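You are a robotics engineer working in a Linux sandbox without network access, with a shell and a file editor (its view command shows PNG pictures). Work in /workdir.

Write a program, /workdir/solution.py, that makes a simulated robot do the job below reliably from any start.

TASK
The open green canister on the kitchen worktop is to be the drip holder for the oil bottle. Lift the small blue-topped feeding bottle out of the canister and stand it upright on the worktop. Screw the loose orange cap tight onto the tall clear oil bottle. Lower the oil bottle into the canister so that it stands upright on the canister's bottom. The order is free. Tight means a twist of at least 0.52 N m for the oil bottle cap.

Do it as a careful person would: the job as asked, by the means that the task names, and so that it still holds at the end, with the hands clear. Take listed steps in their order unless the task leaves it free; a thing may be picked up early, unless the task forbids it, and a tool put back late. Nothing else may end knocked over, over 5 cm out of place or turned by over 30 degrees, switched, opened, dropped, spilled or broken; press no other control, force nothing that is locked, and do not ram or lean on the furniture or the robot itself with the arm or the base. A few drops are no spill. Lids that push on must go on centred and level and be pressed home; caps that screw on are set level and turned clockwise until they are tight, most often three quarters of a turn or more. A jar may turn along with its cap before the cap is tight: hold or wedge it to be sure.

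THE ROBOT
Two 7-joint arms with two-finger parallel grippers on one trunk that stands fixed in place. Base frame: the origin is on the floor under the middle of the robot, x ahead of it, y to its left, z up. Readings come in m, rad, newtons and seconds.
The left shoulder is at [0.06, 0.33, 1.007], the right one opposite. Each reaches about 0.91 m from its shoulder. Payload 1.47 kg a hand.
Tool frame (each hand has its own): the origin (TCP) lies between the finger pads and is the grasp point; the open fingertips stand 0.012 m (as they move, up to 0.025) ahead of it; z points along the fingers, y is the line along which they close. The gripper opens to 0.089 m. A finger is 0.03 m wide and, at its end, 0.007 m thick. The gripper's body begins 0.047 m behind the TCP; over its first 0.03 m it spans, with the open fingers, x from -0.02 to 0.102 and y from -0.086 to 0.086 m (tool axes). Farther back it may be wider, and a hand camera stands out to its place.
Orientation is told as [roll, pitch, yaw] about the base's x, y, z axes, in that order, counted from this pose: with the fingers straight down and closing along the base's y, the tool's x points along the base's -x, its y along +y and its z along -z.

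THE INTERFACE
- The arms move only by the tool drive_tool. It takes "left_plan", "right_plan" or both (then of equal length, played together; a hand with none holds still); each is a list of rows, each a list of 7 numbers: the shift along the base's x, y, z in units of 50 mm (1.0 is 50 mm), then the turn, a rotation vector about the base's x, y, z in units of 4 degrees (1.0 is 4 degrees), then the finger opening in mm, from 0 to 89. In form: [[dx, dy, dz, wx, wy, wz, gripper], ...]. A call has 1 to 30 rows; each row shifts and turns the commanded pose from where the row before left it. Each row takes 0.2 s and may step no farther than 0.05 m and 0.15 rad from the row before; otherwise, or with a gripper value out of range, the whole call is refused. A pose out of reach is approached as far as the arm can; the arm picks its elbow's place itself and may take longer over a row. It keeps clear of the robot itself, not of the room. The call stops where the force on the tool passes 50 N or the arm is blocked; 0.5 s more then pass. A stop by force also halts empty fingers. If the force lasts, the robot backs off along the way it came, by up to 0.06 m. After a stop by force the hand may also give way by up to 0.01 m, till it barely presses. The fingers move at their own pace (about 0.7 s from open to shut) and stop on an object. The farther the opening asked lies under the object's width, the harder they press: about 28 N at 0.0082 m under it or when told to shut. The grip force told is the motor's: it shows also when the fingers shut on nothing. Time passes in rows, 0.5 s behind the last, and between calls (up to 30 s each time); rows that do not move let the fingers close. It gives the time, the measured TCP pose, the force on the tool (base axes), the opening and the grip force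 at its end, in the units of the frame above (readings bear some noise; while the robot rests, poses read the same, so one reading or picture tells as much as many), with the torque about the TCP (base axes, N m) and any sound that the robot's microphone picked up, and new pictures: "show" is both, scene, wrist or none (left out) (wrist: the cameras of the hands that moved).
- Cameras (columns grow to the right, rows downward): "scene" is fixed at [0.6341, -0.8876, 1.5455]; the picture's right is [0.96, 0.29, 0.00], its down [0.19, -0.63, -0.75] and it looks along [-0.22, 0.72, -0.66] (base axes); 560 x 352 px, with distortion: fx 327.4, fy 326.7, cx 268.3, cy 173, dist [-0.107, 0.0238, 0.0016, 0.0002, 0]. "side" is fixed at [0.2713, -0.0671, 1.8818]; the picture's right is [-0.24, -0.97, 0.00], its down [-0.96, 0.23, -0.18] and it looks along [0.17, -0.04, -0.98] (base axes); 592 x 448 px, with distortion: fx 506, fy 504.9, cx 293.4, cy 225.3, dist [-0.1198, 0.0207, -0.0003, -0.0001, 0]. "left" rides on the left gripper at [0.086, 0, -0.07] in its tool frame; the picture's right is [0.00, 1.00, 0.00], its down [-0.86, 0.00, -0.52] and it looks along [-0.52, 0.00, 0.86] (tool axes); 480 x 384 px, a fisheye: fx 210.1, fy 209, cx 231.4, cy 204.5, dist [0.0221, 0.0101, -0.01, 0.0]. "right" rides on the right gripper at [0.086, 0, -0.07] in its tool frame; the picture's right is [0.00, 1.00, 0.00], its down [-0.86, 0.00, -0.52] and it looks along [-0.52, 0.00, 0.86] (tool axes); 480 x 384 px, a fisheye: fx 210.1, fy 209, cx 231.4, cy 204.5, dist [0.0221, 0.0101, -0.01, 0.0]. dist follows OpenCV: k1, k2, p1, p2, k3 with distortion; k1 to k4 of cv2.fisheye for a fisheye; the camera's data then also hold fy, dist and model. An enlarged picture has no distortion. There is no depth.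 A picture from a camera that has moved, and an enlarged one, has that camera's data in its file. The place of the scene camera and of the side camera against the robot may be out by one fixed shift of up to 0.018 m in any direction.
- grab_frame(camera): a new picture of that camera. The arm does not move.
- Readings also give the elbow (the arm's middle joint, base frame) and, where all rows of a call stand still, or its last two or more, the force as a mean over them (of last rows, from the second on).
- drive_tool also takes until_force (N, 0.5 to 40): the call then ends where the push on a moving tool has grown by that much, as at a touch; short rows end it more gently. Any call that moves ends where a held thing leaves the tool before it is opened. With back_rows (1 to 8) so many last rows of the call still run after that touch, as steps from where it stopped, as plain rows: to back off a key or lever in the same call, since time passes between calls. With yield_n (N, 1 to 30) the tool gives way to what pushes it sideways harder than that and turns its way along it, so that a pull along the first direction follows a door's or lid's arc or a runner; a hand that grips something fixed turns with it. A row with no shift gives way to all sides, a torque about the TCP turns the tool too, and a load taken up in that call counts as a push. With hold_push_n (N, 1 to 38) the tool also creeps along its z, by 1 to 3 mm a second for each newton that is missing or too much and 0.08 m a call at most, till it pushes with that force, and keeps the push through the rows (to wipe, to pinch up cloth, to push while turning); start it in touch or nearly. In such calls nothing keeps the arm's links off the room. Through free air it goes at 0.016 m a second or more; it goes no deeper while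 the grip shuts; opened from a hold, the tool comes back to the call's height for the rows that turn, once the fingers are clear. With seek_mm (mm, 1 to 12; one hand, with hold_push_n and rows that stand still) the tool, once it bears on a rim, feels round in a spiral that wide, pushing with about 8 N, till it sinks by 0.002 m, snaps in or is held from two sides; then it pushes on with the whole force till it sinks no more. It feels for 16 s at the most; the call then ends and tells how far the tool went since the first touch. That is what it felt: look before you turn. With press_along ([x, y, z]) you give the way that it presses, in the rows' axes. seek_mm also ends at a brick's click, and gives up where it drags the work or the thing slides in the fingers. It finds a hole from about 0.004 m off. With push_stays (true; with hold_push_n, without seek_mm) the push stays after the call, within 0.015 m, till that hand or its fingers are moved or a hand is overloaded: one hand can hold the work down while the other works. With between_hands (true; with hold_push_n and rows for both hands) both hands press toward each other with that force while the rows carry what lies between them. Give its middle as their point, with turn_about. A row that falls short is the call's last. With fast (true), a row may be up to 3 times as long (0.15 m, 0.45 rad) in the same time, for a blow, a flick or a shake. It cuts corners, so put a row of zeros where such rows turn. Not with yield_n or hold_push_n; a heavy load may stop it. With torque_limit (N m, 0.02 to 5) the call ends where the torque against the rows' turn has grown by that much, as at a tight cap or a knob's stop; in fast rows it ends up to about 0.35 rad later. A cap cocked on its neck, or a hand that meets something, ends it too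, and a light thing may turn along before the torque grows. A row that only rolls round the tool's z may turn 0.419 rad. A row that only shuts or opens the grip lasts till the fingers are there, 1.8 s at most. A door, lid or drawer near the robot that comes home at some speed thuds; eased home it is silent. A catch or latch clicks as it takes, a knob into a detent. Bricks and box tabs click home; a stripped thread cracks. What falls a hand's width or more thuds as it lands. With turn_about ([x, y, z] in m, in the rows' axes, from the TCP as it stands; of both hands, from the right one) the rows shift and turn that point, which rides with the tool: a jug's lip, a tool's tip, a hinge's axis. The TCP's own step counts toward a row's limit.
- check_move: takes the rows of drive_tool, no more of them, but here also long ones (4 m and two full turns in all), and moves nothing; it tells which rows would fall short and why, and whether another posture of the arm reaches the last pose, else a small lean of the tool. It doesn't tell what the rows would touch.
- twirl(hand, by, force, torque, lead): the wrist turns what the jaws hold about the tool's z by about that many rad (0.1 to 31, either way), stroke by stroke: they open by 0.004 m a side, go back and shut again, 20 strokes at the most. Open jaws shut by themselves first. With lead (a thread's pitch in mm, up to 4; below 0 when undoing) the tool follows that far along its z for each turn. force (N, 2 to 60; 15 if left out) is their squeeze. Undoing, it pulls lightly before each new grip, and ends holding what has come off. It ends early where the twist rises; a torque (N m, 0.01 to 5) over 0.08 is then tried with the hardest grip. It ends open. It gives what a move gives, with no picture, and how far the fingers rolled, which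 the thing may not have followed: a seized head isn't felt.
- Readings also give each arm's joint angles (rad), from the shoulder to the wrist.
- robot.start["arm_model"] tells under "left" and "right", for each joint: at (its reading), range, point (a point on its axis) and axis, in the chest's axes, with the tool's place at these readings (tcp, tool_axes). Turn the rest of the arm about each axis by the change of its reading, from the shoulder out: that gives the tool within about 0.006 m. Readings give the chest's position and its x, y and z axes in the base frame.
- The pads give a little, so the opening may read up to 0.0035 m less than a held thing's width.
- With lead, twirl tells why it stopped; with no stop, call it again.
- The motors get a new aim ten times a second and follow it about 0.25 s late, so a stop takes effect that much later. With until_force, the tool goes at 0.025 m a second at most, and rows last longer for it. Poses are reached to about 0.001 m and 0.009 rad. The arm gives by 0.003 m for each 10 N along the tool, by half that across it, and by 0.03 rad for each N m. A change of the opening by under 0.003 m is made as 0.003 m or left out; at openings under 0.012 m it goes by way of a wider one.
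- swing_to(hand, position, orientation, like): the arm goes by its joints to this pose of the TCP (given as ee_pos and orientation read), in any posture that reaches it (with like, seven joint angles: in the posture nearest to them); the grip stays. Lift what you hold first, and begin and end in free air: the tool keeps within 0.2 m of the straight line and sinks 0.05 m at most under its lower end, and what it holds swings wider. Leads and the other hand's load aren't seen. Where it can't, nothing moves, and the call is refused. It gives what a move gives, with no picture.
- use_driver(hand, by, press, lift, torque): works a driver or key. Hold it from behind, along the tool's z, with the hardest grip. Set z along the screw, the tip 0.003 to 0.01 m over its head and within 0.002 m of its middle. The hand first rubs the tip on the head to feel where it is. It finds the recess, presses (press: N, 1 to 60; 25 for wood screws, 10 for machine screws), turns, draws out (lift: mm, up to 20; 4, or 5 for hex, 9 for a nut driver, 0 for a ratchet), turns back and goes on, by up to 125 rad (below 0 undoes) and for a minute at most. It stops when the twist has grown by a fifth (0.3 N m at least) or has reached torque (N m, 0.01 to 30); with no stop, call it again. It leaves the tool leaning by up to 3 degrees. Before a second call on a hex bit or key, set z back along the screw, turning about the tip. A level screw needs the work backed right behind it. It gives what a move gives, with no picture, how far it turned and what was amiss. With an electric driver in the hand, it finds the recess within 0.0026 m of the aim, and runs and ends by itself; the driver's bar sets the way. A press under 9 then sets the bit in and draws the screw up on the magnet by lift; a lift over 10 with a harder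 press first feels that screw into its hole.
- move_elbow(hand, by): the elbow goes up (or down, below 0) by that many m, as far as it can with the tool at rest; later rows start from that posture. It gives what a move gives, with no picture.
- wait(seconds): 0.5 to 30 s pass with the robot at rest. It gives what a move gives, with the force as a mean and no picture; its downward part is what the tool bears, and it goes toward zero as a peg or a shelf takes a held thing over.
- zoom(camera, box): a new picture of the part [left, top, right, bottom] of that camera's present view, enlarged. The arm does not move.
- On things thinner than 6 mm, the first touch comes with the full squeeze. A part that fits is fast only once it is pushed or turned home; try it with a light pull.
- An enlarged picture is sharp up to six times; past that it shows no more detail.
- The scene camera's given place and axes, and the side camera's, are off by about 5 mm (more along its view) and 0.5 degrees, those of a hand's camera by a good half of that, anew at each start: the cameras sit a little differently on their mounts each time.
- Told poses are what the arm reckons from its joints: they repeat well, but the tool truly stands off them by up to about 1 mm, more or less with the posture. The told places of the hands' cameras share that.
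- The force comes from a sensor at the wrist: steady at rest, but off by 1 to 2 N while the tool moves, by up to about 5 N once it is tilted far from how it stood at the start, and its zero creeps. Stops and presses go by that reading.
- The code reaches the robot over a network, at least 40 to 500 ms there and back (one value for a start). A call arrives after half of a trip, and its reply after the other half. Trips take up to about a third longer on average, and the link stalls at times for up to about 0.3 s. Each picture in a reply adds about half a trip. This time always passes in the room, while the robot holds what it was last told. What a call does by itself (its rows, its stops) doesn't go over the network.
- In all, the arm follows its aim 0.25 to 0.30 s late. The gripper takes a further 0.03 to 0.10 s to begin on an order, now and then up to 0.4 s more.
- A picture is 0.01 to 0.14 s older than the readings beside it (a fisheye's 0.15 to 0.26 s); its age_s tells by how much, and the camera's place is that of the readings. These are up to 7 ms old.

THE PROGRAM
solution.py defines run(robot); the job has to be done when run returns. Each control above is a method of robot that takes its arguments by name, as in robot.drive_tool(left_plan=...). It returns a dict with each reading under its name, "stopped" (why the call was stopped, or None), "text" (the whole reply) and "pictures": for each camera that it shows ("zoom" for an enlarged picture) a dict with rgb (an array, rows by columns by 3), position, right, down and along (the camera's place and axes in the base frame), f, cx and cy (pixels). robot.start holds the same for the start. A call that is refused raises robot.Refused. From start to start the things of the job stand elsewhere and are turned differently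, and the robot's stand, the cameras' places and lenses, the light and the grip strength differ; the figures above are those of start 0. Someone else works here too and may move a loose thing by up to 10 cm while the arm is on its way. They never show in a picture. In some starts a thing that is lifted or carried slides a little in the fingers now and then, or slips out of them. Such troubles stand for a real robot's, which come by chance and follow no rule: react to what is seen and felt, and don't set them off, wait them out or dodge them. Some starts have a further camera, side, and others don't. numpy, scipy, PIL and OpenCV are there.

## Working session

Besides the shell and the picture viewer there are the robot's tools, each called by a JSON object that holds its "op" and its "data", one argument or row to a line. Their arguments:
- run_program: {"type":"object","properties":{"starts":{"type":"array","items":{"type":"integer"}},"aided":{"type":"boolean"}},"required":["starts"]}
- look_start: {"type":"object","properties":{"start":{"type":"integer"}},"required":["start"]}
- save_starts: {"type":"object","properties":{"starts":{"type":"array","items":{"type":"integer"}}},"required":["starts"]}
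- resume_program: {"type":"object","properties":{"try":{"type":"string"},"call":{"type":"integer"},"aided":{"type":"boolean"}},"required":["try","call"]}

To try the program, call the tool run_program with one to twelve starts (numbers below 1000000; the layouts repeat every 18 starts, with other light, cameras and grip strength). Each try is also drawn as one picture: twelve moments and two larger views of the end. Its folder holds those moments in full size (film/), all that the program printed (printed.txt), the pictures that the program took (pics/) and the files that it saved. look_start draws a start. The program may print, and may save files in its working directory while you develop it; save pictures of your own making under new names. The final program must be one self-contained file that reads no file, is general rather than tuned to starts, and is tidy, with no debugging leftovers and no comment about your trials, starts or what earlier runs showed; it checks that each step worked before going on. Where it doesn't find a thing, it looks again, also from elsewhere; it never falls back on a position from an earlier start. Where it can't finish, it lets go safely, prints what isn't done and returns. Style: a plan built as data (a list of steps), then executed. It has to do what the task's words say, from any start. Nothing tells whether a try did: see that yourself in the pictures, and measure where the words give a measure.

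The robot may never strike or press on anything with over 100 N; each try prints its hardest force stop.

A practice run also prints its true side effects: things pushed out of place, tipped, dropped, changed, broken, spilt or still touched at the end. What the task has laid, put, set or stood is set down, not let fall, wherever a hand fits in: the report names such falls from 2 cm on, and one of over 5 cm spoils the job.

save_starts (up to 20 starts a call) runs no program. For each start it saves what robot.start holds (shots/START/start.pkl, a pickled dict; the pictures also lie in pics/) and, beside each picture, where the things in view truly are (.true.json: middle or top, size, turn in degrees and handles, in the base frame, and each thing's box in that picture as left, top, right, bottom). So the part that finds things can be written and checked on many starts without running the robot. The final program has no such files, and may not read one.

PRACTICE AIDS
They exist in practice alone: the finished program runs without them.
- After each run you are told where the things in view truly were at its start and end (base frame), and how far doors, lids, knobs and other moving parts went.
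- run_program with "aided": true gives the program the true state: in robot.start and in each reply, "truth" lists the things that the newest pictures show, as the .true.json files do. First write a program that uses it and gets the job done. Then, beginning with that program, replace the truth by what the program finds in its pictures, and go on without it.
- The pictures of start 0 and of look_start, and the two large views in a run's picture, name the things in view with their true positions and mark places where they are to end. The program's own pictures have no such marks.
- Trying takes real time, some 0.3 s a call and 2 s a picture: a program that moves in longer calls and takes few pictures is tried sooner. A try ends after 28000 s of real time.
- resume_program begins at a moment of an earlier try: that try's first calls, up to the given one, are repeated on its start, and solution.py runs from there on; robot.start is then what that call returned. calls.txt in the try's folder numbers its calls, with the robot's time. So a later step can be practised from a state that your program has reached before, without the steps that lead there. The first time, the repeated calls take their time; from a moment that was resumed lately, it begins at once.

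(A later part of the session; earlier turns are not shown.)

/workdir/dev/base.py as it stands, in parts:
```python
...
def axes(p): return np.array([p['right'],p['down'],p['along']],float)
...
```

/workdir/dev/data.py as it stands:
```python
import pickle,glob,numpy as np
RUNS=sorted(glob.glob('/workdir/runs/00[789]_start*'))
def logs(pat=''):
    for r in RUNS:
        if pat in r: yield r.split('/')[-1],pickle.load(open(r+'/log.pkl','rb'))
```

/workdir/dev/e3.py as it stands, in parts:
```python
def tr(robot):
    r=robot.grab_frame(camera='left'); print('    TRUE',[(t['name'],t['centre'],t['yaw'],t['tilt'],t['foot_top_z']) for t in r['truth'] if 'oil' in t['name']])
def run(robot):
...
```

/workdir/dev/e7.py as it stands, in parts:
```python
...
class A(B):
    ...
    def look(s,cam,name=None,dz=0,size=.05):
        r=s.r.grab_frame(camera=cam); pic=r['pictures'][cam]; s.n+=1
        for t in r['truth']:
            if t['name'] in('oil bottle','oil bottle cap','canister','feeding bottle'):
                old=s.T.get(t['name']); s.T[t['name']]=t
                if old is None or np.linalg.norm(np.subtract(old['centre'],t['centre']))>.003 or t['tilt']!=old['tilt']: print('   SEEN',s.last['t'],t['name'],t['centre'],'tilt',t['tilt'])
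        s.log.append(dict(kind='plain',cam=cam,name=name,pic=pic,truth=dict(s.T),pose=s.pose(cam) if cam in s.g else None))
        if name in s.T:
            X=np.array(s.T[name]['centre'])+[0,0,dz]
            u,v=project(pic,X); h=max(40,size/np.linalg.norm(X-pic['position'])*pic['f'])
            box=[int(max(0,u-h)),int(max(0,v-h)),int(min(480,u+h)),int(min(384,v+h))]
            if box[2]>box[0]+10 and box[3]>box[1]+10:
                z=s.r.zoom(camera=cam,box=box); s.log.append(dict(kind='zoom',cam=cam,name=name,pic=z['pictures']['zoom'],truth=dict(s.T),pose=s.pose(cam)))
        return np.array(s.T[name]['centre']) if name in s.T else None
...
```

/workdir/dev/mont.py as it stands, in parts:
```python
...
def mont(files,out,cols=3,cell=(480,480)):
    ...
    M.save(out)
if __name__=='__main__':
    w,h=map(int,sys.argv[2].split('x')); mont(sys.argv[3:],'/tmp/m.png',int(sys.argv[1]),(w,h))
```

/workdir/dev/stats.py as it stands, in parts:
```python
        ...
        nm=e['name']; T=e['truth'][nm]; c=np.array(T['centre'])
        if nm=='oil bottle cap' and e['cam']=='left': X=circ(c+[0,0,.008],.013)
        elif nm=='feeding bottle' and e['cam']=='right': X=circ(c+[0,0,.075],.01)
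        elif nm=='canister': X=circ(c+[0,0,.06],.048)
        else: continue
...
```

View /tmp/m.png

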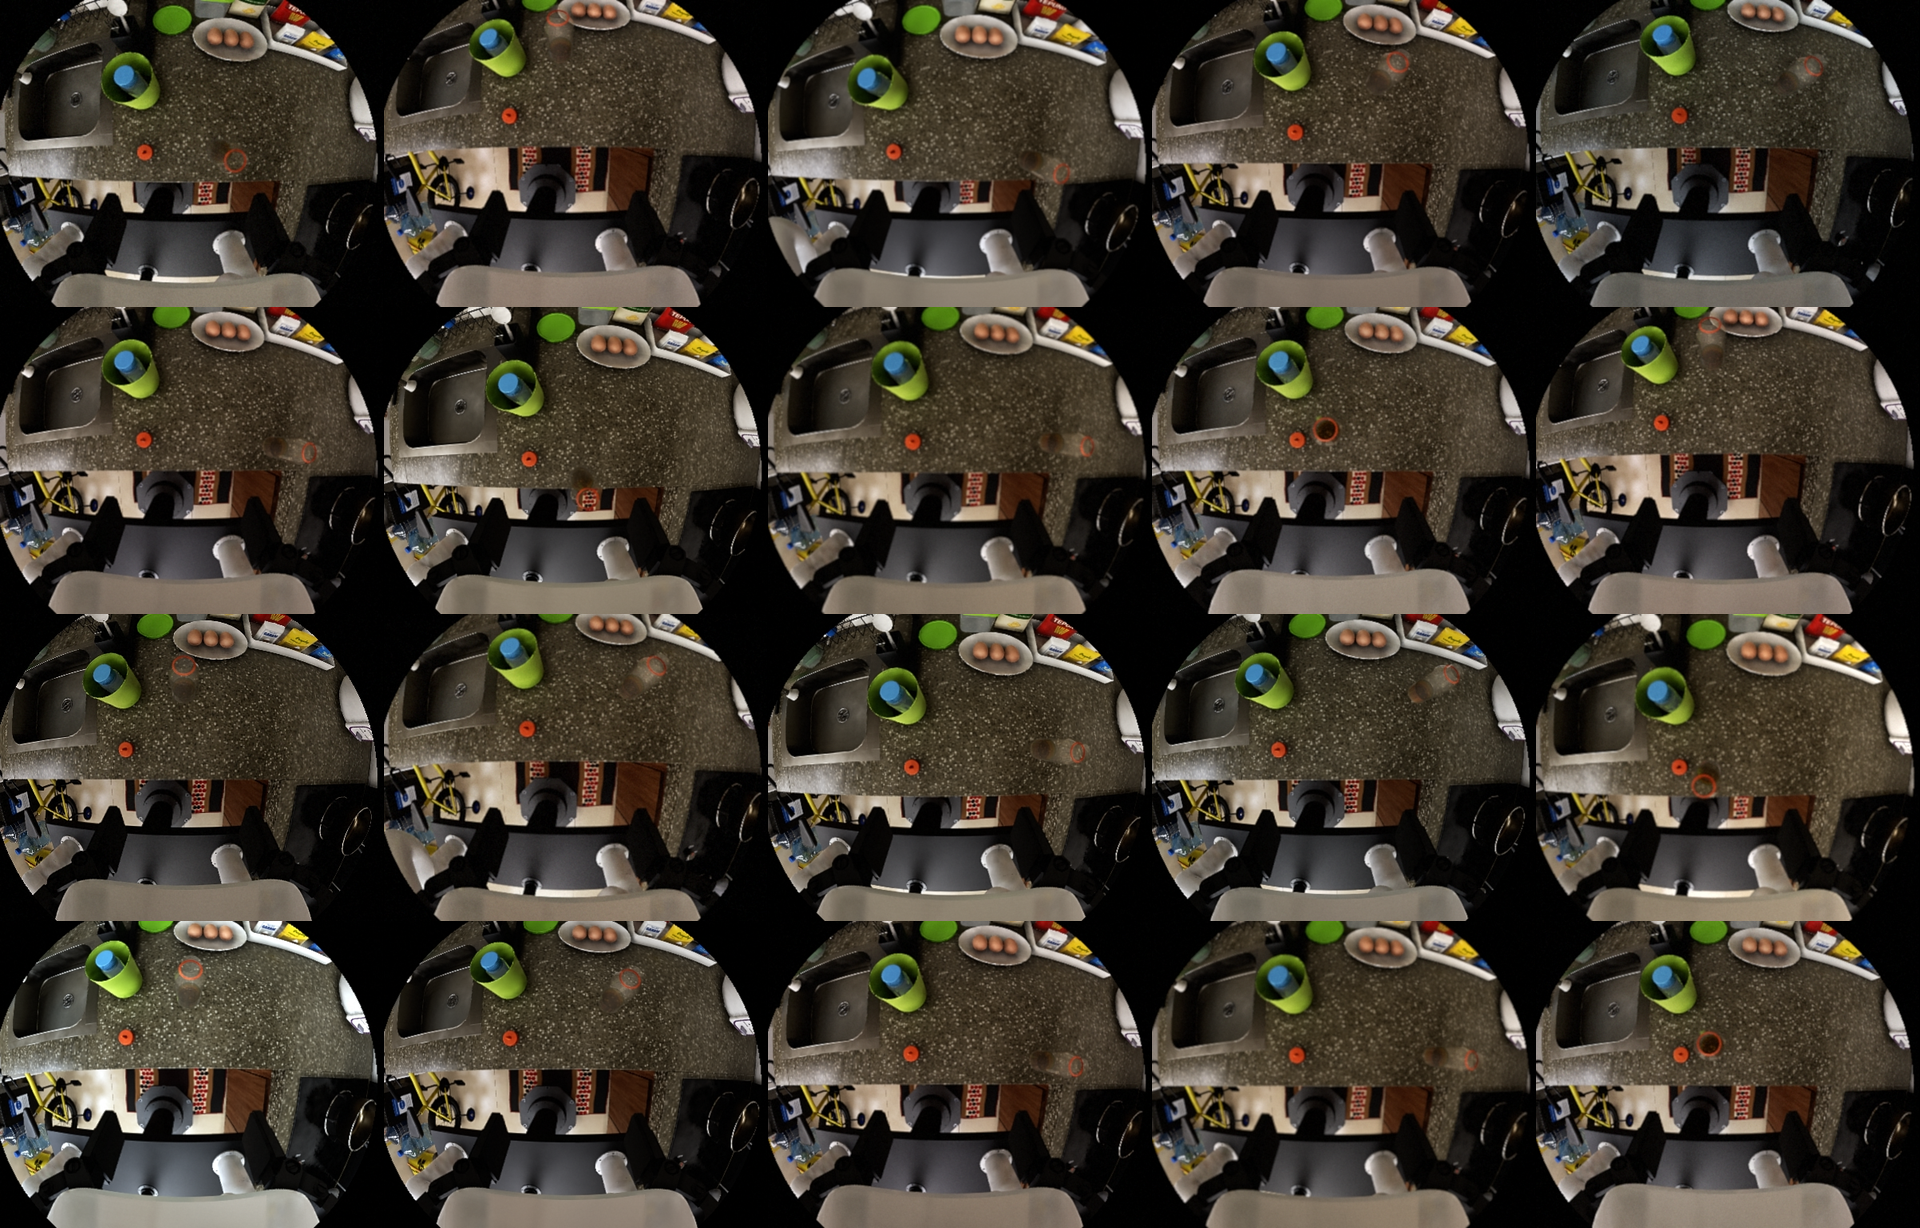

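```bash
cd /workdir/dev; cat > vis.py <<'E'
from collections import namedtuple
import cv2
import numpy as np
UP = np.array([0.0, 0.0, 1.0])

Shape = namedtuple("Shape", "colour circles hollow")
ORANGE, BLUE, GREEN = (1.0, -1.0, 0.0), (-1.0, 0.3, 0.7), (-1.0, 1.5, -0.5)
RING = Shape(ORANGE, ((0.0214, 0.176), (0.0214, 0.179)), True)
CAP = Shape(ORANGE, ((0.021, 0.0), (0.0207, 0.020)), False)
CAPPED = Shape(ORANGE, ((0.0214, 0.176), (0.0207, 0.202)), False)
BLUE_TOP = Shape(BLUE, ((0.021, 0.135), (0.021, 0.150)), False)
CANISTER = Shape(GREEN, ((0.047, 0.0), (0.055, 0.142)), False)


def unit(v):
    return v / np.maximum(np.linalg.norm(v, axis=-1, keepdims=True), 1e-9)


class View:
    def __init__(self, picture):
        self.picture = picture
        self.eye = np.array(picture["position"], float)
        self.axes = np.array([picture[k] for k in ("right", "down", "along")], float)
        self.rgb = np.asarray(picture["rgb"], np.float32)
        self.size = np.array(self.rgb.shape[1::-1])

    def project(self, points):
        p = self.picture
        x, y, z = np.moveaxis((points - self.eye) @ self.axes.T, -1, 0)
        if p.get("model") == "fisheye":
            r = np.hypot(x, y) + 1e-12
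            angle = np.minimum(np.arctan2(r, z), 1.45)
            scale = angle * np.polyval([*p["dist"][::-1], 1.0], angle**2) / r
        else:
            scale = 1 / np.maximum(z, 1e-6)
        return np.stack([p["cx"] + p["f"] * x * scale, p["cy"] + p.get("fy", p["f"]) * y * scale], -1)

    def tint(self, colour, points):
        image = self.rgb @ np.float32(colour) / (self.rgb.sum(-1) + 20)
        pixels = self.project(points).astype(np.float32)
        flat = pixels.reshape(len(pixels), -1, 2)
        parts = [cv2.remap(image, flat[i:i + 30000], None, cv2.INTER_LINEAR, borderValue=np.nan) for i in range(0, len(flat), 30000)]
        return np.concatenate(parts).reshape(pixels.shape[:-1])


def outline(shape, feet, eye, count, axis=UP):
    """Points on the outline of a thing standing at each of `feet`, seen from `eye`, with outward normals."""
    radii, heights = np.array(shape.circles).T
    feet = feet[:, None]
    sight = unit(feet + heights.mean() * axis - eye)
    turn = np.linspace(0, 2 * np.pi, count, endpoint=False)[:, None]
    across = unit(np.cross(axis, [0.6, 0.8, 0.01]))
    spokes = np.cos(turn) * across + np.sin(turn) * np.cross(axis, across)
    tangents = np.cross(axis, spokes)
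    low, high = (feet + h * axis + r * spokes for r, h in shape.circles)
    normals = unit(np.cross(tangents, eye - high))
    normals *= np.sign((normals * spokes).sum(-1, keepdims=True))
    points = np.where(((low - high) * normals).sum(-1, keepdims=True) > 0, low, high)
    normals = unit(np.cross(tangents, eye - points))
    return points, normals * np.sign((normals * spokes).sum(-1, keepdims=True))


def evidence(view, shape, feet):
    points, normals = outline(shape, feet, view.eye, 20)
    step = 0.0015 if shape.hollow else 0.003
    steps = np.array([-0.008, -step, 0.005])[:, None]
    deep, rim, outside = np.moveaxis(view.tint(shape.colour, points[:, :, None] + steps * normals[:, :, None]), -1, 0)
    if shape.hollow:
        contrast = 2 * (rim - np.maximum(deep, outside))
    else:
        contrast = np.minimum(rim, deep) - np.maximum(outside, 0)
    return np.nan_to_num(np.clip(contrast / 0.25, -0.2, 1)).mean(-1)


def edges(view, shape, foot, span, axis=UP):
    points, normals = (a[0] for a in outline(shape, foot[None], view.eye, 90, axis))
    pixel = np.linalg.norm(points.mean(0) - view.eye) / view.picture["f"]
    pace = max(pixel / 2, span / 40)
    width = int(np.ceil(max(1.5 * pixel, 0.0008) / pace))
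    half = int(span / pace) + width
    offsets = np.arange(-half, half + 1) * pace
    tint = view.tint(shape.colour, points[:, None] + offsets[:, None] * normals[:, None])
    tint = np.maximum(tint, 0)
    kernel = np.r_[np.ones(width), 0, -np.ones(width)] / width
    drop = np.nan_to_num(np.lib.stride_tricks.sliding_window_view(tint, len(kernel), 1) @ kernel)
    offsets = offsets[width:-width]
    best = np.argmax(drop * (1 - 0.4 * (offsets / span) ** 2), 1)
    rows = np.arange(len(best))
    near = np.clip(drop - 0.7 * drop[rows, best][:, None], 0, None) * (np.abs(offsets - offsets[best][:, None]) <= width * pace) + 1e-12
    return normals, near @ offsets / near.sum(1), drop[rows, best] > 0.1, max(pixel, 0.0004)


def fit(views, shape, foot, free_height=False, spans=(0.008, 0.005, 0.003, 0.002, 0.002), axis=UP):
    foot = np.array(foot, float)
    anchor = np.diag([1e-3, 1e-3, 1e-3 if free_height else 1e6])
    for span in spans:
        found = [edges(view, shape, foot, span, axis) for view in views]
        normals, offsets, clear = (np.concatenate([f[i] for f in found]) for i in range(3))
        slack = np.concatenate([np.full(len(f[1]), f[3]) for f in found])
        shift = np.zeros(3)
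        for scale in (span / 2, span / 4, span / 8, 0, 0):
            weights = clear / (1 + ((offsets - normals @ shift) / np.maximum(scale, slack)) ** 2) ** 2
            shift = np.linalg.solve(normals.T * weights @ normals + anchor, normals.T @ (weights * offsets))
        foot += shift
    return foot, np.mean(clear & (np.abs(offsets - normals @ shift) < 2 * slack))
E
cat > t1.py <<'E'
from data import *; from vis import *; from mont import mont
import sys,time
np.set_printoptions(precision=1,suppress=True,linewidth=200)
def foot(T,nm): return np.array([*T[nm]['centre'][:2],T[nm]['foot_top_z'][0]])
def draw(v,sh,f,axis=UP):
    im=v.picture['rgb'].copy(); s=480/max(im.shape); im=cv2.resize(im,None,fx=s,fy=s)
    for u in v.project(outline(sh,f[None],v.eye,60,axis)[0][0]): cv2.circle(im,tuple(int(round(x)) for x in (u+.5)*s-.5),1,(255,255,255),-1)
    return im
if __name__=='__main__':
  for n,L in logs(sys.argv[1]):
    ims=[]; capped=False
    for i,e in enumerate(L):
        if e['kind']!='zoom':continue
        nm=e['name']; T=e['truth']
        if nm=='feeding bottle':capped=True
        sh={'oil bottle':CAPPED if capped else RING,'oil bottle cap':CAP,'feeding bottle':BLUE_TOP,'canister':CANISTER}[nm]
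        v=View(e['pic']); f0=foot(T,nm)
        f,q=fit([v],sh,f0); g,q3=fit([v],sh,f,True)
        print(n,i,e['cam'],nm,'d %.0f'%(1000*np.linalg.norm(f0+[0,0,sh.circles[1][1]]-v.eye)),'2dof',(f-f0)*1000,'%.2f'%q,'3dof',(g-f0)*1000,'%.2f'%q3,'ev %.2f'%evidence(v,sh,g[None])[0])
        im=draw(v,sh,g); cv2.putText(im,str(i),(5,25),0,.9,(255,255,0),2); ims.append(im)
    mont(ims,'/tmp/m.png',8,(245,245))
E
python3 t1.py 009_start12
```

```text
009_start12 4 right oil bottle d 219 2dof [-1. -1. -0.] 0.51 3dof [ 0.6  8.4 -8.1] 0.72 ev 1.00
009_start12 6 right oil bottle d 132 2dof [-0.5  1.   0. ] 0.41 3dof [ 3.2 19.7  3.5] 0.70 ev 0.56
009_start12 8 right oil bottle d 71 2dof [-1.2 -0.   0. ] 0.46 3dof [-0.7  5.8  2.6] 0.70 ev 0.60
009_start12 10 right oil bottle d 72 2dof [ 0.4 -1.   0. ] 0.31 3dof [-0.4  9.6  4. ] 0.71 ev 0.78
009_start12 12 left oil bottle d 453 2dof [ 1.  -1.1 -0. ] 0.96 3dof [ -0.3 -31.1 -24.9] 1.00 ev 1.00
009_start12 14 left oil bottle d 174 2dof [ 0.2  0.5 -0. ] 0.60 3dof [  7.3   5.4 -14.6] 0.84 ev 0.88
009_start12 16 left oil bottle d 174 2dof [-1.3  0.8 -0. ] 0.51 3dof [-6.7 -2.8 -8.4] 0.80 ev 0.94
009_start12 18 left oil bottle cap d 200 2dof [-1.5 -1.2  0. ] 0.69 3dof [-2.5  0.4  3.9] 1.00 ev 0.97
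009_start12 20 left oil bottle cap d 143 2dof [-2.  -1.5  0. ] 0.68 3dof [-1.8 -0.   2.5] 0.94 ev 0.93
009_start12 22 left oil bottle cap d 116 2dof [-0.4 -2.3  0. ] 0.57 3dof [-1.1 -0.7  2.4] 0.90 ev 0.95
009_start12 24 left oil bottle d 174 2dof [-0.5 -2.3 -0. ] 0.51 3dof [ -0.7  -7.9 -12.2] 0.82 ev 0.98
009_start12 26 left oil bottle cap d 116 2dof [-0.5 -2.9  0. ] 0.64 3dof [-1.2 -1.5  2.1] 0.88 ev 0.90
009_start12 28 left oil bottle cap d 116 2dof [-0.1 -2.8  0. ] 0.58 3dof [-1.3 -1.2  2.2] 0.84 ev 0.96
009_start12 30 left oil bottle cap d 161 2dof [ 0.8 -1.2  0. ] 0.61 3dof [-0.7 -1.2  3.8] 0.96 ev 1.00
009_start12 32 right oil bottle cap d 81 2dof [-3.5 -4.7  0. ] 0.22 3dof [-1.8  0.1  1.3] 0.32 ev 0.20
009_start12 34 right feeding bottle d 235 2dof [-0.7 -1.4  0. ] 1.00 3dof [-0.7 -1.3  1.7] 0.99 ev 0.99
009_start12 36 right canister d 247 2dof [ 0.5 -1.8  0. ] 0.92 3dof [ 0.6 -1.7  1.1] 0.96 ev 1.00
009_start12 38 right feeding bottle d 146 2dof [-1. -1.  0.] 0.78 3dof [-0.6 -0.3  1.7] 0.81 ev 0.98
009_start12 40 right feeding bottle d 93 2dof [-1.1 -0.6  0. ] 0.72 3dof [-0.6  0.5  1.3] 0.82 ev 0.93
009_start12 42 right canister d 103 2dof [ 0.7  0.5 -0. ] 0.59 3dof [ 1.1  0.6 -1.3] 0.60 ev 0.50
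009_start12 44 left feeding bottle d 344 2dof [1.7 2.2 0. ] 0.34 3dof [-2.5  5.4  3.9] 0.37 ev 0.41
009_start12 46 right feeding bottle d 93 2dof [-0.5  0.5  0. ] 0.72 3dof [-0.2  1.4  1.1] 0.77 ev 0.95
009_start12 48 left feeding bottle d 297 2dof [ 3.7  0.5 -0. ] 0.33 3dof [-2.6  6.5  3.6] 0.36 ev 0.37
009_start12 50 right feeding bottle d 93 2dof [-0.5 -0.1  0. ] 0.72 3dof [-0.1  0.9  1.3] 0.84 ev 0.95
009_start12 52 right feeding bottle d 95 2dof [-2.1 -0.7  0. ] 0.60 3dof [-1.3  1.   2.2] 0.78 ev 0.95
009_start12 54 right feeding bottle d 95 2dof [-1.9 -1.3  0. ] 0.57 3dof [-0.8  0.7  2.6] 0.82 ev 0.96
009_start12 56 right feeding bottle d 188 2dof [-1.2 -0.8  0. ] 0.78 3dof [-1.1 -0.6  0.5] 0.78 ev 1.00
009_start12 58 right oil bottle d 201 2dof [-1.1  0.2 -0. ] 0.74 3dof [-0.6  1.8 -3. ] 0.94 ev 1.00
009_start12 60 right oil bottle d 115 2dof [-0.9  0.4 -0. ] 0.91 3dof [-0.6  1.2 -1.2] 0.92 ev 0.94
009_start12 62 right oil bottle d 61 2dof [-1.3 -0.8  0. ] 0.78 3dof [-1.4 -0.9  0.3] 0.80 ev 0.99
009_start12 64 left oil bottle d 348 2dof [ 0.6  1.6 -0. ] 0.90 3dof [  0.2 -10.3  -7.5] 0.93 ev 0.79
009_start12 66 right oil bottle d 62 2dof [-1.2 -1.1 -0. ] 0.88 3dof [-1.2 -1.  -0.1] 0.84 ev 0.94
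009_start12 68 left oil bottle d 315 2dof [-1.   0.6 -0. ] 0.92 3dof [-0.7 -8.1 -2.4] 0.93 ev 0.71
009_start12 70 right oil bottle d 62 2dof [-0.7  0.   0. ] 0.80 3dof [-0.8 -0.4  0.8] 0.83 ev 0.95
009_start12 72 left canister d 382 2dof [-1.8  4.5  0. ] 0.46 3dof [-4.9  8.7  9.4] 0.80 ev 0.66
009_start12 74 right canister d 316 2dof [ 0.5 -4.  -0. ] 0.41 3dof [ 0.5 -4.2 -1.4] 0.40 ev 0.33
009_start12 76 left canister d 382 2dof [-1.8  4.5  0. ] 0.49 3dof [-4.7  7.8  8. ] 0.66 ev 0.58
009_start12 78 right oil bottle d 63 2dof [-0.2 -1.   0. ] 0.74 3dof [-0.4 -1.1  1.3] 0.89 ev 0.94
009_start12 80 right oil bottle d 63 2dof [ 0.  -0.5  0. ] 0.69 3dof [-0.4 -0.9  1. ] 0.90 ev 0.94
009_start12 82 right oil bottle d 179 2dof [-0.5  0.1 -0. ] 0.91 3dof [-0.5  0.1 -0. ] 0.91 ev 0.97
009_start12 84 left oil bottle d 339 2dof [ 2.5  1.1 -0. ] 0.80 3dof [ 5.9 -1.6 -4. ] 0.93 ev 0.90
```

View /tmp/m.png

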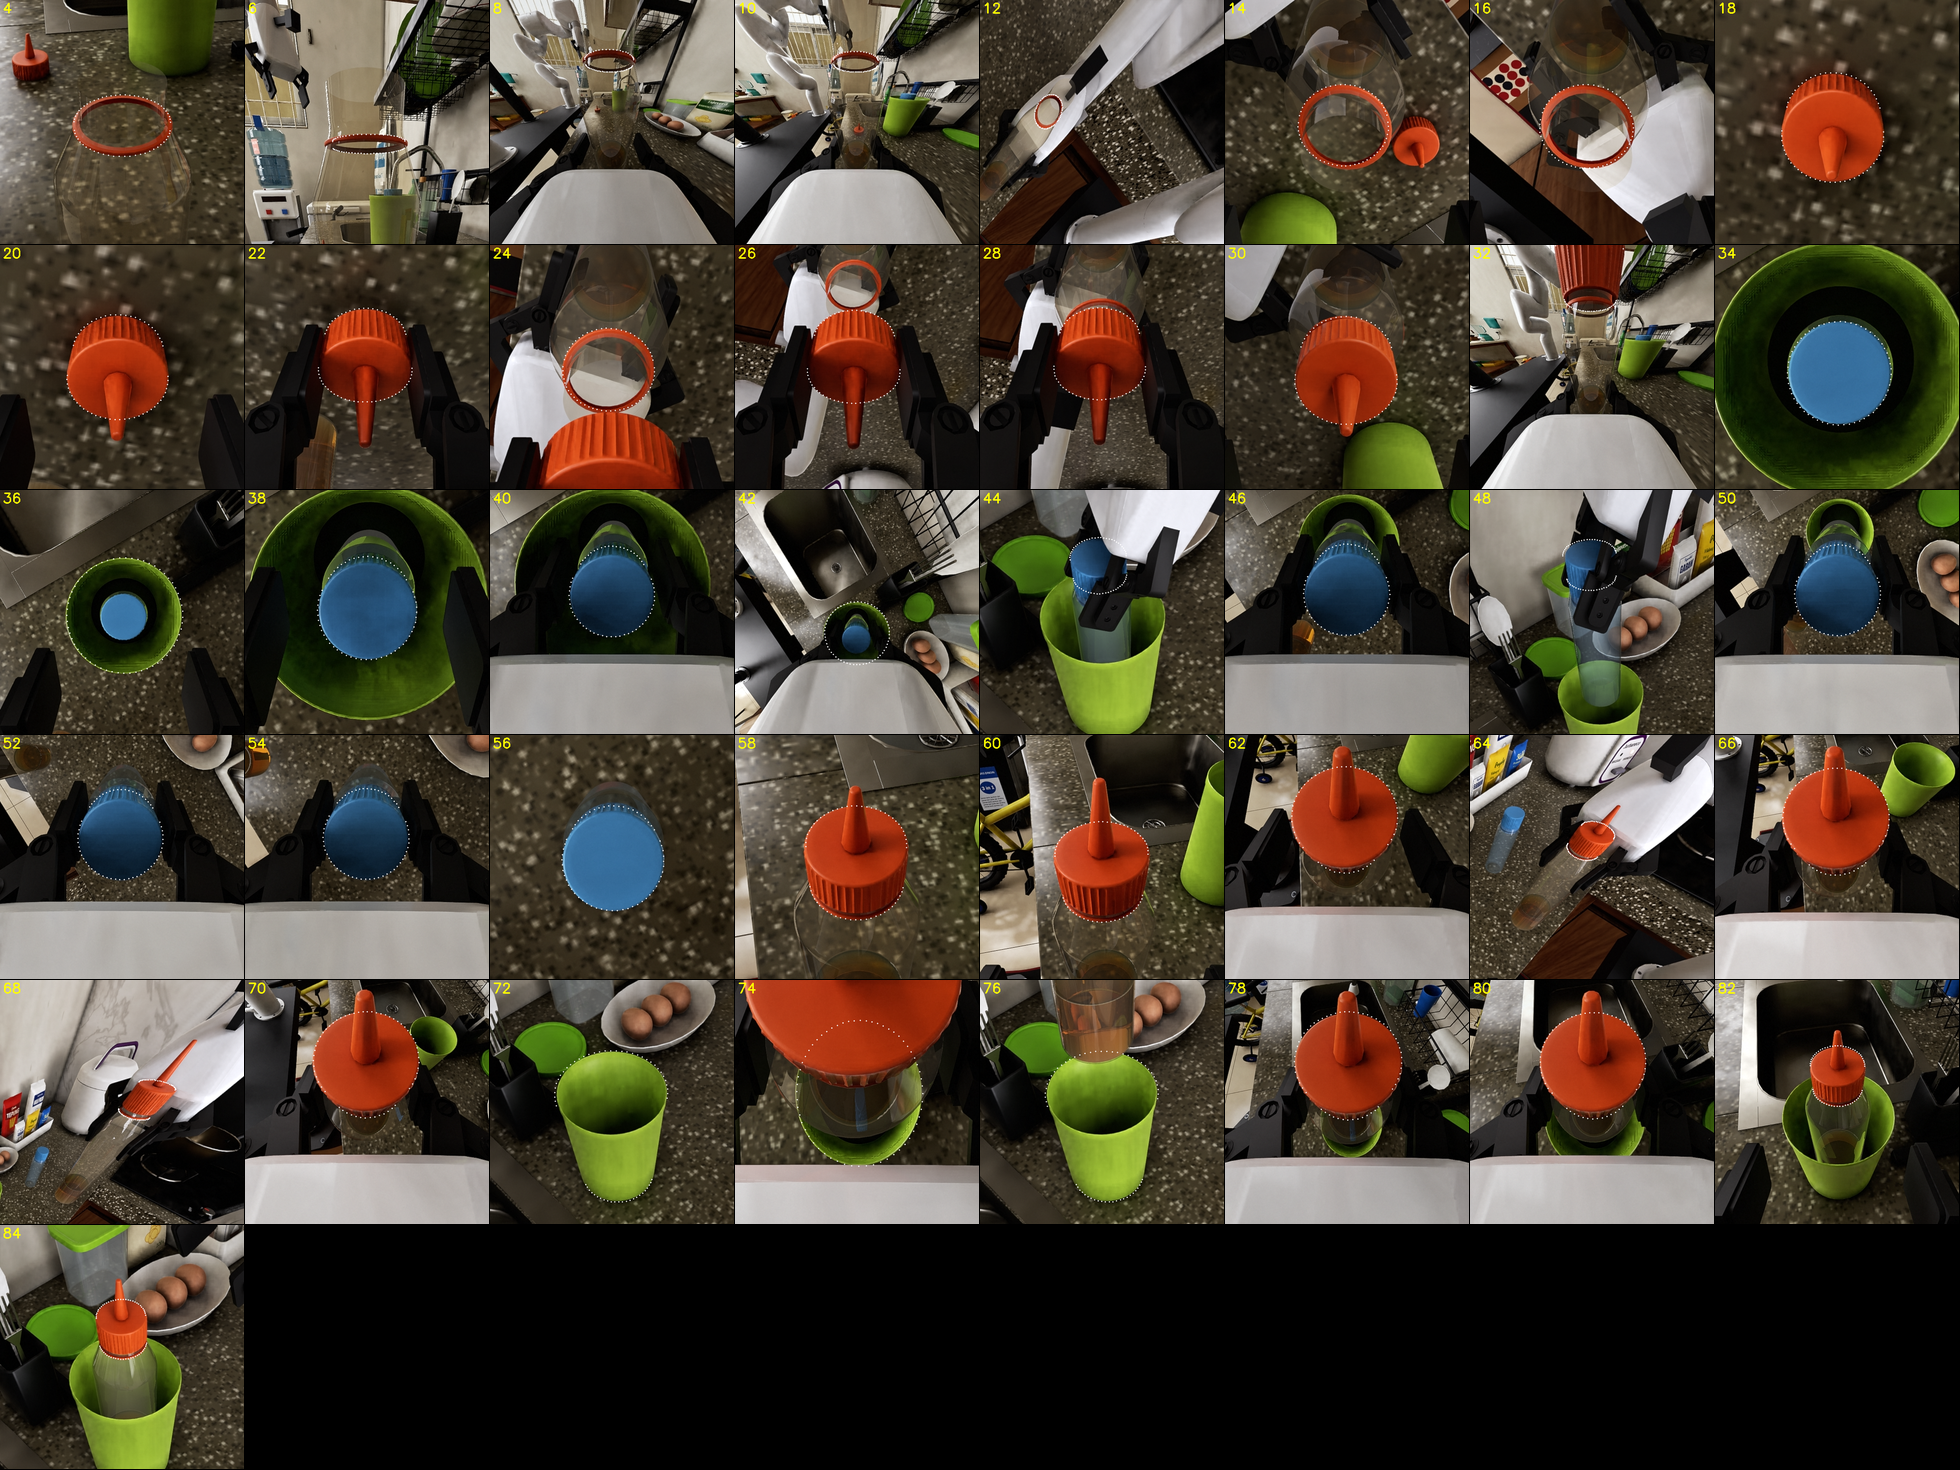

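```bash
cd /workdir/dev; cat > calib.py <<'E'
from data import *; import vis; from vis import *; from t1 import foot
from scipy.optimize import least_squares
from scipy.spatial.transform import Rotation as Rot
np.set_printoptions(precision=2,suppress=True,linewidth=200)
SH=dict(RING=RING,CAP=CAP,CAPPED=CAPPED,BLUE=BLUE_TOP,CAN=CANISTER)
obs=[]; cams={}
for n,L in logs():
    capped=False
    for i,e in enumerate(L):
        if e['kind']!='zoom':continue
        nm=e['name']; T=e['truth']
        if nm=='feeding bottle':capped=True
        k={'oil bottle':'CAPPED' if capped else 'RING','oil bottle cap':'CAP','feeding bottle':'BLUE','canister':'CAN'}[nm]
        if T[nm]['tilt']>0 or e['pic']['f']<400: continue
        v=View(e['pic']); f0=foot(T,nm); sh=SH[k]
        if k=='CAP' and f0[2]>.9 and f0[2]<.99: continue
        g,q=fit([v],sh,f0,True)
        if q<.6: continue
        P,N=(a[0] for a in outline(sh,g[None],v.eye,90)); _,off,clear,_=edges(v,sh,g,.002)
        E=P+off[:,None]*N
        obs.append((k,cams.setdefault((n,e['cam']),len(cams)),v.eye,e['pose'][1],f0,E,clear))
print(len(obs),len(cams))
keys=list(SH); x0=np.r_[np.concatenate([np.ravel(SH[k].circles) for k in keys])*1000,np.zeros(6*len(cams))]
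def res(x):
    out=[]
    for k,c,eye,R,f0,E,clear in obs:
        j=keys.index(k); sh=SH[k]._replace(circles=x[4*j:4*j+4].reshape(2,2)/1000); d=x[20+6*c:26+6*c]
        eye2=eye+R@d[:3]/1000; rays=(E-eye)@Rot.from_rotvec(R@d[3:]/1000).as_matrix().T
        P,N=(a[0] for a in outline(sh,f0[None],eye2,90))
        r=(rays*N).sum(1)*np.linalg.norm(P-eye2,axis=1)/np.linalg.norm(rays,axis=1)
        out.append(clear*r*1000/.4)
    out.append((x[20:].reshape(-1,6)/[2,2,2,4,4,4]).ravel()*4); out.append((x[:20]-x0[:20])/2)
    return np.concatenate(out)
from scipy.sparse import lil_matrix
S=lil_matrix((len(res(x0)),len(x0)))
for i,(k,c,*_) in enumerate(obs):
    j=keys.index(k); S[90*i:90*i+90,4*j:4*j+4]=1; S[90*i:90*i+90,20+6*c:26+6*c]=1
m=90*len(obs)
for i in range(6*len(cams)): S[m+i,20+i]=1
for i in range(20): S[m+6*len(cams)+i,i]=1
r=least_squares(res,x0,jac_sparsity=S,loss='soft_l1',max_nfev=40,diff_step=None)
for j,k in enumerate(keys): print(k,x0[4*j:4*j+4],'->',r.x[4*j:4*j+4])
D=r.x[20:].reshape(-1,6); print('mean',D.mean(0),'sd',D.std(0))
for k,c in cams.items(): print(k,D[c])
E
time python3 calib.py
```

```text
370 42
RING [ 21.4 176.   21.4 179. ] -> [ 20.22 175.31  20.04 177.26]
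CAP [21.   0.  20.7 20. ] -> [21.26  0.1  20.96 19.3 ]
CAPPED [ 21.4 176.   20.7 202. ] -> [ 20.91 176.59  20.71 201.18]
BLUE [ 21. 135.  21. 150.] -> [ 20.99 127.99  20.97 149.85]
CAN [ 47.   0.  55. 142.] -> [ 50.83  -1.28  55.3  142.51]
mean [ 0.54  0.81  0.15  0.58 -2.39  2.16] sd [2.27 1.81 2.24 5.02 3.51 5.06]
('007_start0', 'right') [-0.83 -0.39  2.61  3.54  0.23  2.19]
('007_start0', 'left') [ 1.53 -1.52 -1.14  4.59 -7.15 -0.41]
('008_start1', 'right') [ 1.91  0.16 -1.93  2.23 -5.43 -1.77]
('008_start1', 'left') [ 3.37 -4.36 -1.66 -8.68 -2.68  3.07]
('008_start2', 'right') [-4.15  2.62  0.17  2.16  3.39  1.93]
('008_start2', 'left') [ 4.46  2.24 -5.75  0.47 -2.7   2.71]
('008_start3', 'right') [-0.8   0.88 -1.3   1.54 -0.89  0.43]
('008_start3', 'left') [-0.07  2.7   2.62  6.84 -5.14 -1.43]
('008_start4', 'right') [ 2.54 -0.04  1.31  0.86 -3.5  -3.95]
('008_start4', 'left') [ 0.34  1.48 -0.81 -4.51 -8.09 -0.79]
('008_start5', 'right') [-0.92  2.88 -1.82  7.44 -6.6   1.38]
('008_start5', 'left') [ 3.52  2.43 -0.75  3.44 -2.89  8.65]
('008_start6', 'right') [ 0.41  1.61 -0.77  0.31 -2.06 -0.26]
('008_start6', 'left') [ 1.97  2.42 -0.47 -2.88 -5.8   4.19]
('008_start7', 'right') [-3.54 -0.29  3.22  0.18  0.13  0.29]
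('008_start7', 'left') [ 1.59  1.56  1.24 -3.19 -0.8   1.96]
('008_start8', 'right') [-0.83 -1.32 -0.37  0.36  0.3   0.4 ]
('008_start8', 'left') [ 1.42  0.07  1.58 -7.92  1.   -0.06]
('009_start1', 'right') [ 0.76  0.92 -1.95  0.03 -2.49  6.49]
('009_start1', 'left') [ 3.5  -3.87 -1.91 -8.12 -3.3   3.37]
('009_start10', 'right') [ 1.68  0.57 -2.88 -0.44 -0.18 -6.48]
('009_start10', 'left') [-4.93 -0.85  1.41  3.51  1.71  3.55]
('009_start11', 'right') [-0.    1.56  2.72  4.71 -8.01 -0.19]
('009_start11', 'left') [-2.98 -1.3   2.18 -2.1  -1.74  1.21]
('009_start12', 'right') [-1.08  1.7   1.52  4.84  4.96  5.91]
('009_start12', 'left') [ 1.16  1.16  2.84 -4.54 -4.98 -1.74]
('009_start13', 'right') [ 4.75 -0.6  -0.63 -0.54 -5.96  0.25]
('009_start13', 'left') [ 3.19 -1.21  0.49 -6.8  -1.45  2.41]
('009_start14', 'right') [ 0.45  2.69  2.93  0.77 -0.06  8.58]
('009_start14', 'left') [-1.65  0.85 -0.92 -6.91 -2.04 16.37]
('009_start15', 'right') [-2.62  2.48  0.65  1.33 -2.32  5.81]
('009_start15', 'left') [-1.18 -1.79  3.38 -0.02  0.41  1.26]
('009_start16', 'right') [ 2.13  2.79 -3.   -0.09 -4.81  4.95]
('009_start16', 'left') [-1.09  3.12  5.04 -7.82  5.25 -0.66]
('009_start5', 'right') [  0.57   3.09  -1.83  12.74 -12.7   -5.44]
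('009_start5', 'left') [ 3.99  1.67 -1.21  1.91 -4.04  6.86]
('009_start7', 'right') [ 1.04  0.43 -0.    0.94 -3.04  9.11]
('009_start7', 'left') [ 1.65  1.26 -0.1  -3.82  1.71  6.59]
('009_start8', 'right') [ 1.32  1.63 -3.45  9.61 -1.32 17.32]
('009_start8', 'left') [ 1.75  1.51  0.93  1.94  0.1  -3.03]
('009_start9', 'right') [-2.29 -0.48  4.48  5.67 -2.63 -3.17]
('009_start9', 'left') [ 0.77  3.63 -0.44 10.91 -4.58 -7.04]
real	0m25.583s
user	0m28.081s
sys	0m0.388s
```

```bash
cd /workdir/dev
cat > vis.py <<'E'
from collections import namedtuple
import cv2
import numpy as np
UP = np.array([0.0, 0.0, 1.0])

Shape = namedtuple("Shape", "colour circles hollow")
ORANGE, BLUE, GREEN = (1.0, -1.0, 0.0), (-1.0, 0.3, 0.7), (-1.0, 1.5, -0.5)
RING = Shape(ORANGE, ((0.0202, 0.1753), (0.0201, 0.1773)), True)
CAP = Shape(ORANGE, ((0.0212, 0.0), (0.0210, 0.0194)), False)
CAPPED = Shape(ORANGE, ((0.0209, 0.1766), (0.0208, 0.2012)), False)
BLUE_TOP = Shape(BLUE, ((0.021, 0.128), (0.021, 0.150)), False)
CANISTER = Shape(GREEN, ((0.0508, 0.0), (0.0553, 0.1425)), False)


def unit(v):
    return v / np.maximum(np.linalg.norm(v, axis=-1, keepdims=True), 1e-9)


def at(point, z):
    return np.array([point[0], point[1], z])


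def middle(shape):
    return np.mean(shape.circles, 0)[1] * UP


def grid(low, high, pace, z):
    x, y = np.meshgrid(*(np.arange(a, b, pace) for a, b in zip(low[:2], high[:2])), indexing="ij")
    return np.stack([x, y, np.full_like(x, z)], -1)


class View:
    def __init__(self, picture):
        self.picture = picture
        self.eye = np.array(picture["position"], float)
        self.axes = np.array([picture[k] for k in ("right", "down", "along")], float)
        self.rgb = np.asarray(picture["rgb"], np.float32)
        self.size = np.array(self.rgb.shape[1::-1])

    def project(self, points):
        p = self.picture
        x, y, z = np.moveaxis((points - self.eye) @ self.axes.T, -1, 0)
        if p.get("model") == "fisheye":
            r = np.hypot(x, y) + 1e-12
            angle = np.minimum(np.arctan2(r, z), 1.45)
            scale = angle * np.polyval([*p["dist"][::-1], 1.0], angle**2) / r
        else:
            scale = 1 / np.maximum(z, 1e-3)
        return np.stack([p["cx"] + p["f"] * x * scale, p["cy"] + p.get("fy", p["f"]) * y * scale], -1)

    def tint(self, colour):
        return np.maximum(self.rgb @ np.float32(colour) / (self.rgb.sum(-1) + 20), 0)

    def sample(self, image, points):
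        pixels = self.project(points).astype(np.float32)
        values = cv2.remap(image, pixels.reshape(len(pixels), -1, 2), None, cv2.INTER_LINEAR, borderValue=np.nan)
        return values.reshape(pixels.shape[:-1])


def outline(shape, feet, eye, count, axis=UP):
    """Points on the outline of a thing standing at each of `feet`, seen from `eye`, with outward normals."""
    turn = np.linspace(0, 2 * np.pi, count, endpoint=False)[:, None]
    across = unit(np.cross(axis, [0.6, 0.8, 0.01]))
    spokes = np.cos(turn) * across + np.sin(turn) * np.cross(axis, across)
    def normals_at(points):
        normals = unit(np.cross(np.cross(axis, spokes), eye - points))
        return normals * np.sign((normals * spokes).sum(-1, keepdims=True))
    low, high = (feet[..., None, :] + h * axis + r * spokes for r, h in shape.circles)
    points = np.where(((low - high) * normals_at(high)).sum(-1, keepdims=True) > 0, low, high)
    return points, normals_at(points)


def evidence(view, image, shape, feet):
    points, normals = outline(shape, feet, view.eye, 20)
    depths = np.array([[-0.008], [-0.0015 if shape.hollow else -0.004], [0.005]])
    deep, rim, outside = np.moveaxis(view.sample(image, points[:, :, None] + depths * normals[:, :, None]), -1, 0)
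    contrast = 2 * (rim - np.maximum(deep, outside)) if shape.hollow else np.minimum(rim, deep) - outside
    return np.nan_to_num(np.clip(contrast / 0.25, -0.2, 1)).mean(-1)


def candidates(view, shape, low, high, z):
    feet = grid(low, high, 0.0025 if shape.hollow else 0.004, z)
    image = view.tint(shape.colour)
    score = np.array([evidence(view, image, shape, row) for row in feet])
    for _ in range(3):
        best = np.unravel_index(np.argmax(score), score.shape)
        yield feet[best], score[best]
        score[np.linalg.norm(feet - feet[best], axis=-1) < 0.025] = 0


def edges(view, image, shape, foot, span, axis=UP):
    points, normals = outline(shape, foot, view.eye, 90, axis)
    pixel = np.linalg.norm(points.mean(0) - view.eye) / view.picture["f"]
    pace = max(pixel / 2, span / 40)
    width = int(np.ceil(max(1.5 * pixel, 0.0008) / pace))
    half = int(np.ceil(span / pace)) + width
    offsets = np.arange(-half, half + 1) * pace
    tint = view.sample(image, points[:, None] + offsets[:, None] * normals[:, None])
    kernel = np.r_[np.ones(width), 0, -np.ones(width)] / width
    drop = np.nan_to_num(np.lib.stride_tricks.sliding_window_view(tint, len(kernel), 1) @ kernel)
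    offsets = offsets[width:-width]
    best = np.argmax(drop * (1 - 0.4 * (offsets / offsets[-1]) ** 2), 1)
    strength = drop[np.arange(len(best)), best]
    peak = np.maximum(drop - 0.7 * strength[:, None], 0) * (np.abs(offsets - offsets[best, None]) <= width * pace) + 1e-12
    return normals, peak @ offsets / peak.sum(1), strength > 0.08, max(pixel, 0.0004)


def fit(view, shape, foot, axis=UP):
    image = view.tint(shape.colour)
    for span in (0.008, 0.005, 0.003, 0.002, 0.002):
        normals, offsets, clear, slack = edges(view, image, shape, foot, span, axis)
        shift = np.zeros(3)
        for scale in (span / 2, span / 4, span / 8, 0, 0):
            weights = clear / (1 + ((offsets - normals @ shift) / max(scale, slack)) ** 2) ** 2
            shift = np.linalg.solve(normals.T * weights @ normals + 20 * span * np.eye(3), normals.T @ (weights * offsets))
        foot = foot + shift
    return foot, np.mean(clear & (np.abs(offsets - normals @ shift) < 2 * slack))


def onto_level(view, shape, foot, z):
    sight = foot + middle(shape) - view.eye
    return foot + sight * (z - foot[2]) / sight[2]


def bare(views, points):
    """How well two views agree on the pattern at each point of a level grid: high only on the bare worktop."""
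    def blur(image, sigma):
        return cv2.GaussianBlur(image, (0, 0), sigma)
    shades = [np.nan_to_num(view.sample(np.log(view.rgb.sum(-1) + 30), points)) for view in views]
    a, b = (np.clip(blur(s, 0.8) - blur(s, 3), -0.15, 0.15) for s in shades)
    return blur(a * b, 7) / (np.sqrt(blur(a * a, 7) * blur(b * b, 7)) + 1e-4)
E
cat > t2.py <<'E'
from data import *; from vis import *; from mont import mont
import sys,time
np.set_printoptions(precision=1,suppress=True,linewidth=200)
ims=[]
for n,L in logs():
    T=L[3]['truth']; s=n
    for k,sh,nm,z in (('ring',RING,'oil bottle',.8),('cap',CAP,'oil bottle cap',.8),('blue',BLUE_TOP,'feeding bottle',.804),('can',CANISTER,'canister',.8)):
        s+=' | '+k
        for e in L[:2]:
            v=View(e['pic']); t=time.time(); c=list(candidates(v,sh,(.28,-.62),(.85,.15),z))
            d=[np.linalg.norm((f-T[nm]['centre'])[:2]) for f,_ in c]; j=int(np.argmin(d))
            s+=' %s%.2f/%.2f'%('' if d[0]<.015 else '!%d(%.0f)'%(j,d[j]*1000),c[0][1],c[1][1])
    print(s)
    ims.append(cv2.applyColorMap((np.clip(bare([View(e['pic']) for e in L[:2]],grid((.25,-.65),(.9,.2),.002,.8)),0,1)*255).astype(np.uint8),cv2.COLORMAP_VIRIDIS)[::-1,::-1,::-1].copy())
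mont(ims[:20],'/tmp/m.png',5,(360,280))
E
time python3 t2.py
```

```text
007_start0 | ring 1.00/0.32 1.00/0.40 | cap 0.98/0.31 0.99/0.36 | blue 0.88/0.43 0.85/0.48 | can 0.81/0.42 0.77/0.39
008_start1 | ring 0.97/0.29 0.99/0.32 | cap 0.99/0.40 1.00/0.40 | blue 0.89/0.52 0.88/0.44 | can 0.70/0.20 0.71/0.17
008_start2 | ring 0.99/0.27 1.00/0.43 | cap 0.97/0.32 0.94/0.39 | blue 0.83/0.47 0.88/0.37 | can 0.73/0.41 0.76/0.42
008_start3 | ring 1.00/0.32 0.99/0.36 | cap 0.99/0.32 0.99/0.41 | blue 0.91/0.50 0.94/0.54 | can 0.74/0.30 0.78/0.16
008_start4 | ring 1.00/0.30 1.00/0.31 | cap 1.00/0.48 1.00/0.50 | blue 0.92/0.61 0.93/0.24 | can 0.75/0.20 0.74/0.17
008_start5 | ring 1.00/0.35 0.99/0.40 | cap 0.99/0.34 0.99/0.40 | blue 0.93/0.49 0.93/0.45 | can 0.79/0.28 0.79/0.16
008_start6 | ring 0.72/0.35 0.64/0.38 | cap 0.98/0.33 0.97/0.38 | blue 0.87/0.44 0.86/0.50 | can 0.83/0.44 0.77/0.41
008_start7 | ring 1.00/0.26 0.99/0.39 | cap 0.99/0.34 0.98/0.36 | blue 0.86/0.43 0.83/0.58 | can 0.71/0.35 0.75/0.18
008_start8 | ring 0.71/0.29 0.67/0.42 | cap 0.64/0.32 0.97/0.39 | blue 0.90/0.45 0.87/0.58 | can 0.75/0.36 0.77/0.16
009_start1 | ring 0.97/0.29 0.99/0.32 | cap 0.99/0.40 1.00/0.40 | blue 0.89/0.52 0.88/0.44 | can 0.70/0.20 0.71/0.17
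009_start10 | ring 1.00/0.38 1.00/0.36 | cap 0.99/0.44 0.97/0.52 | blue 0.85/0.51 0.92/0.57 | can 0.81/0.35 0.78/0.21
009_start11 | ring 1.00/0.33 0.96/0.32 | cap 0.99/0.49 0.98/0.47 | blue 0.92/0.57 0.91/0.17 | can 0.73/0.21 0.71/0.16
009_start12 | ring 1.00/0.39 1.00/0.42 | cap 0.98/0.32 0.99/0.38 | blue 0.89/0.42 0.92/0.53 | can 0.86/0.45 0.75/0.40
009_start13 | ring 1.00/0.34 0.96/0.30 | cap 0.98/0.37 0.99/0.42 | blue 0.89/0.51 0.90/0.53 | can 0.78/0.35 0.81/0.21
009_start14 | ring 0.88/0.36 1.00/0.46 | cap 0.76/0.30 0.94/0.40 | blue 0.86/0.41 0.89/0.54 | can 0.77/0.44 0.70/0.39
009_start15 | ring 1.00/0.33 1.00/0.34 | cap 0.99/0.37 0.98/0.35 | blue 0.87/0.49 0.89/0.39 | can 0.70/0.20 0.67/0.19
009_start16 | ring 1.00/0.34 1.00/0.31 | cap 1.00/0.40 1.00/0.45 | blue 0.91/0.54 0.95/0.54 | can 0.79/0.22 0.79/0.19
009_start5 | ring 1.00/0.34 1.00/0.37 | cap 0.99/0.36 1.00/0.40 | blue 0.93/0.47 0.89/0.53 | can 0.80/0.28 0.76/0.17
009_start7 | ring 1.00/0.25 0.98/0.47 | cap 0.98/0.34 0.97/0.37 | blue 0.88/0.44 0.85/0.58 | can 0.73/0.34 0.75/0.16
009_start8 | ring 0.68/0.29 0.76/0.40 | cap 0.64/0.31 0.95/0.39 | blue 0.89/0.45 0.87/0.56 | can 0.75/0.37 0.75/0.14
009_start9 | ring 1.00/0.32 0.89/0.30 | cap 1.00/0.44 0.98/0.38 | blue 0.89/0.64 0.88/0.40 | can !1(10)0.68/0.25 0.66/0.20
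real	0m50.295s
user	0m49.681s
sys	0m0.596s
```

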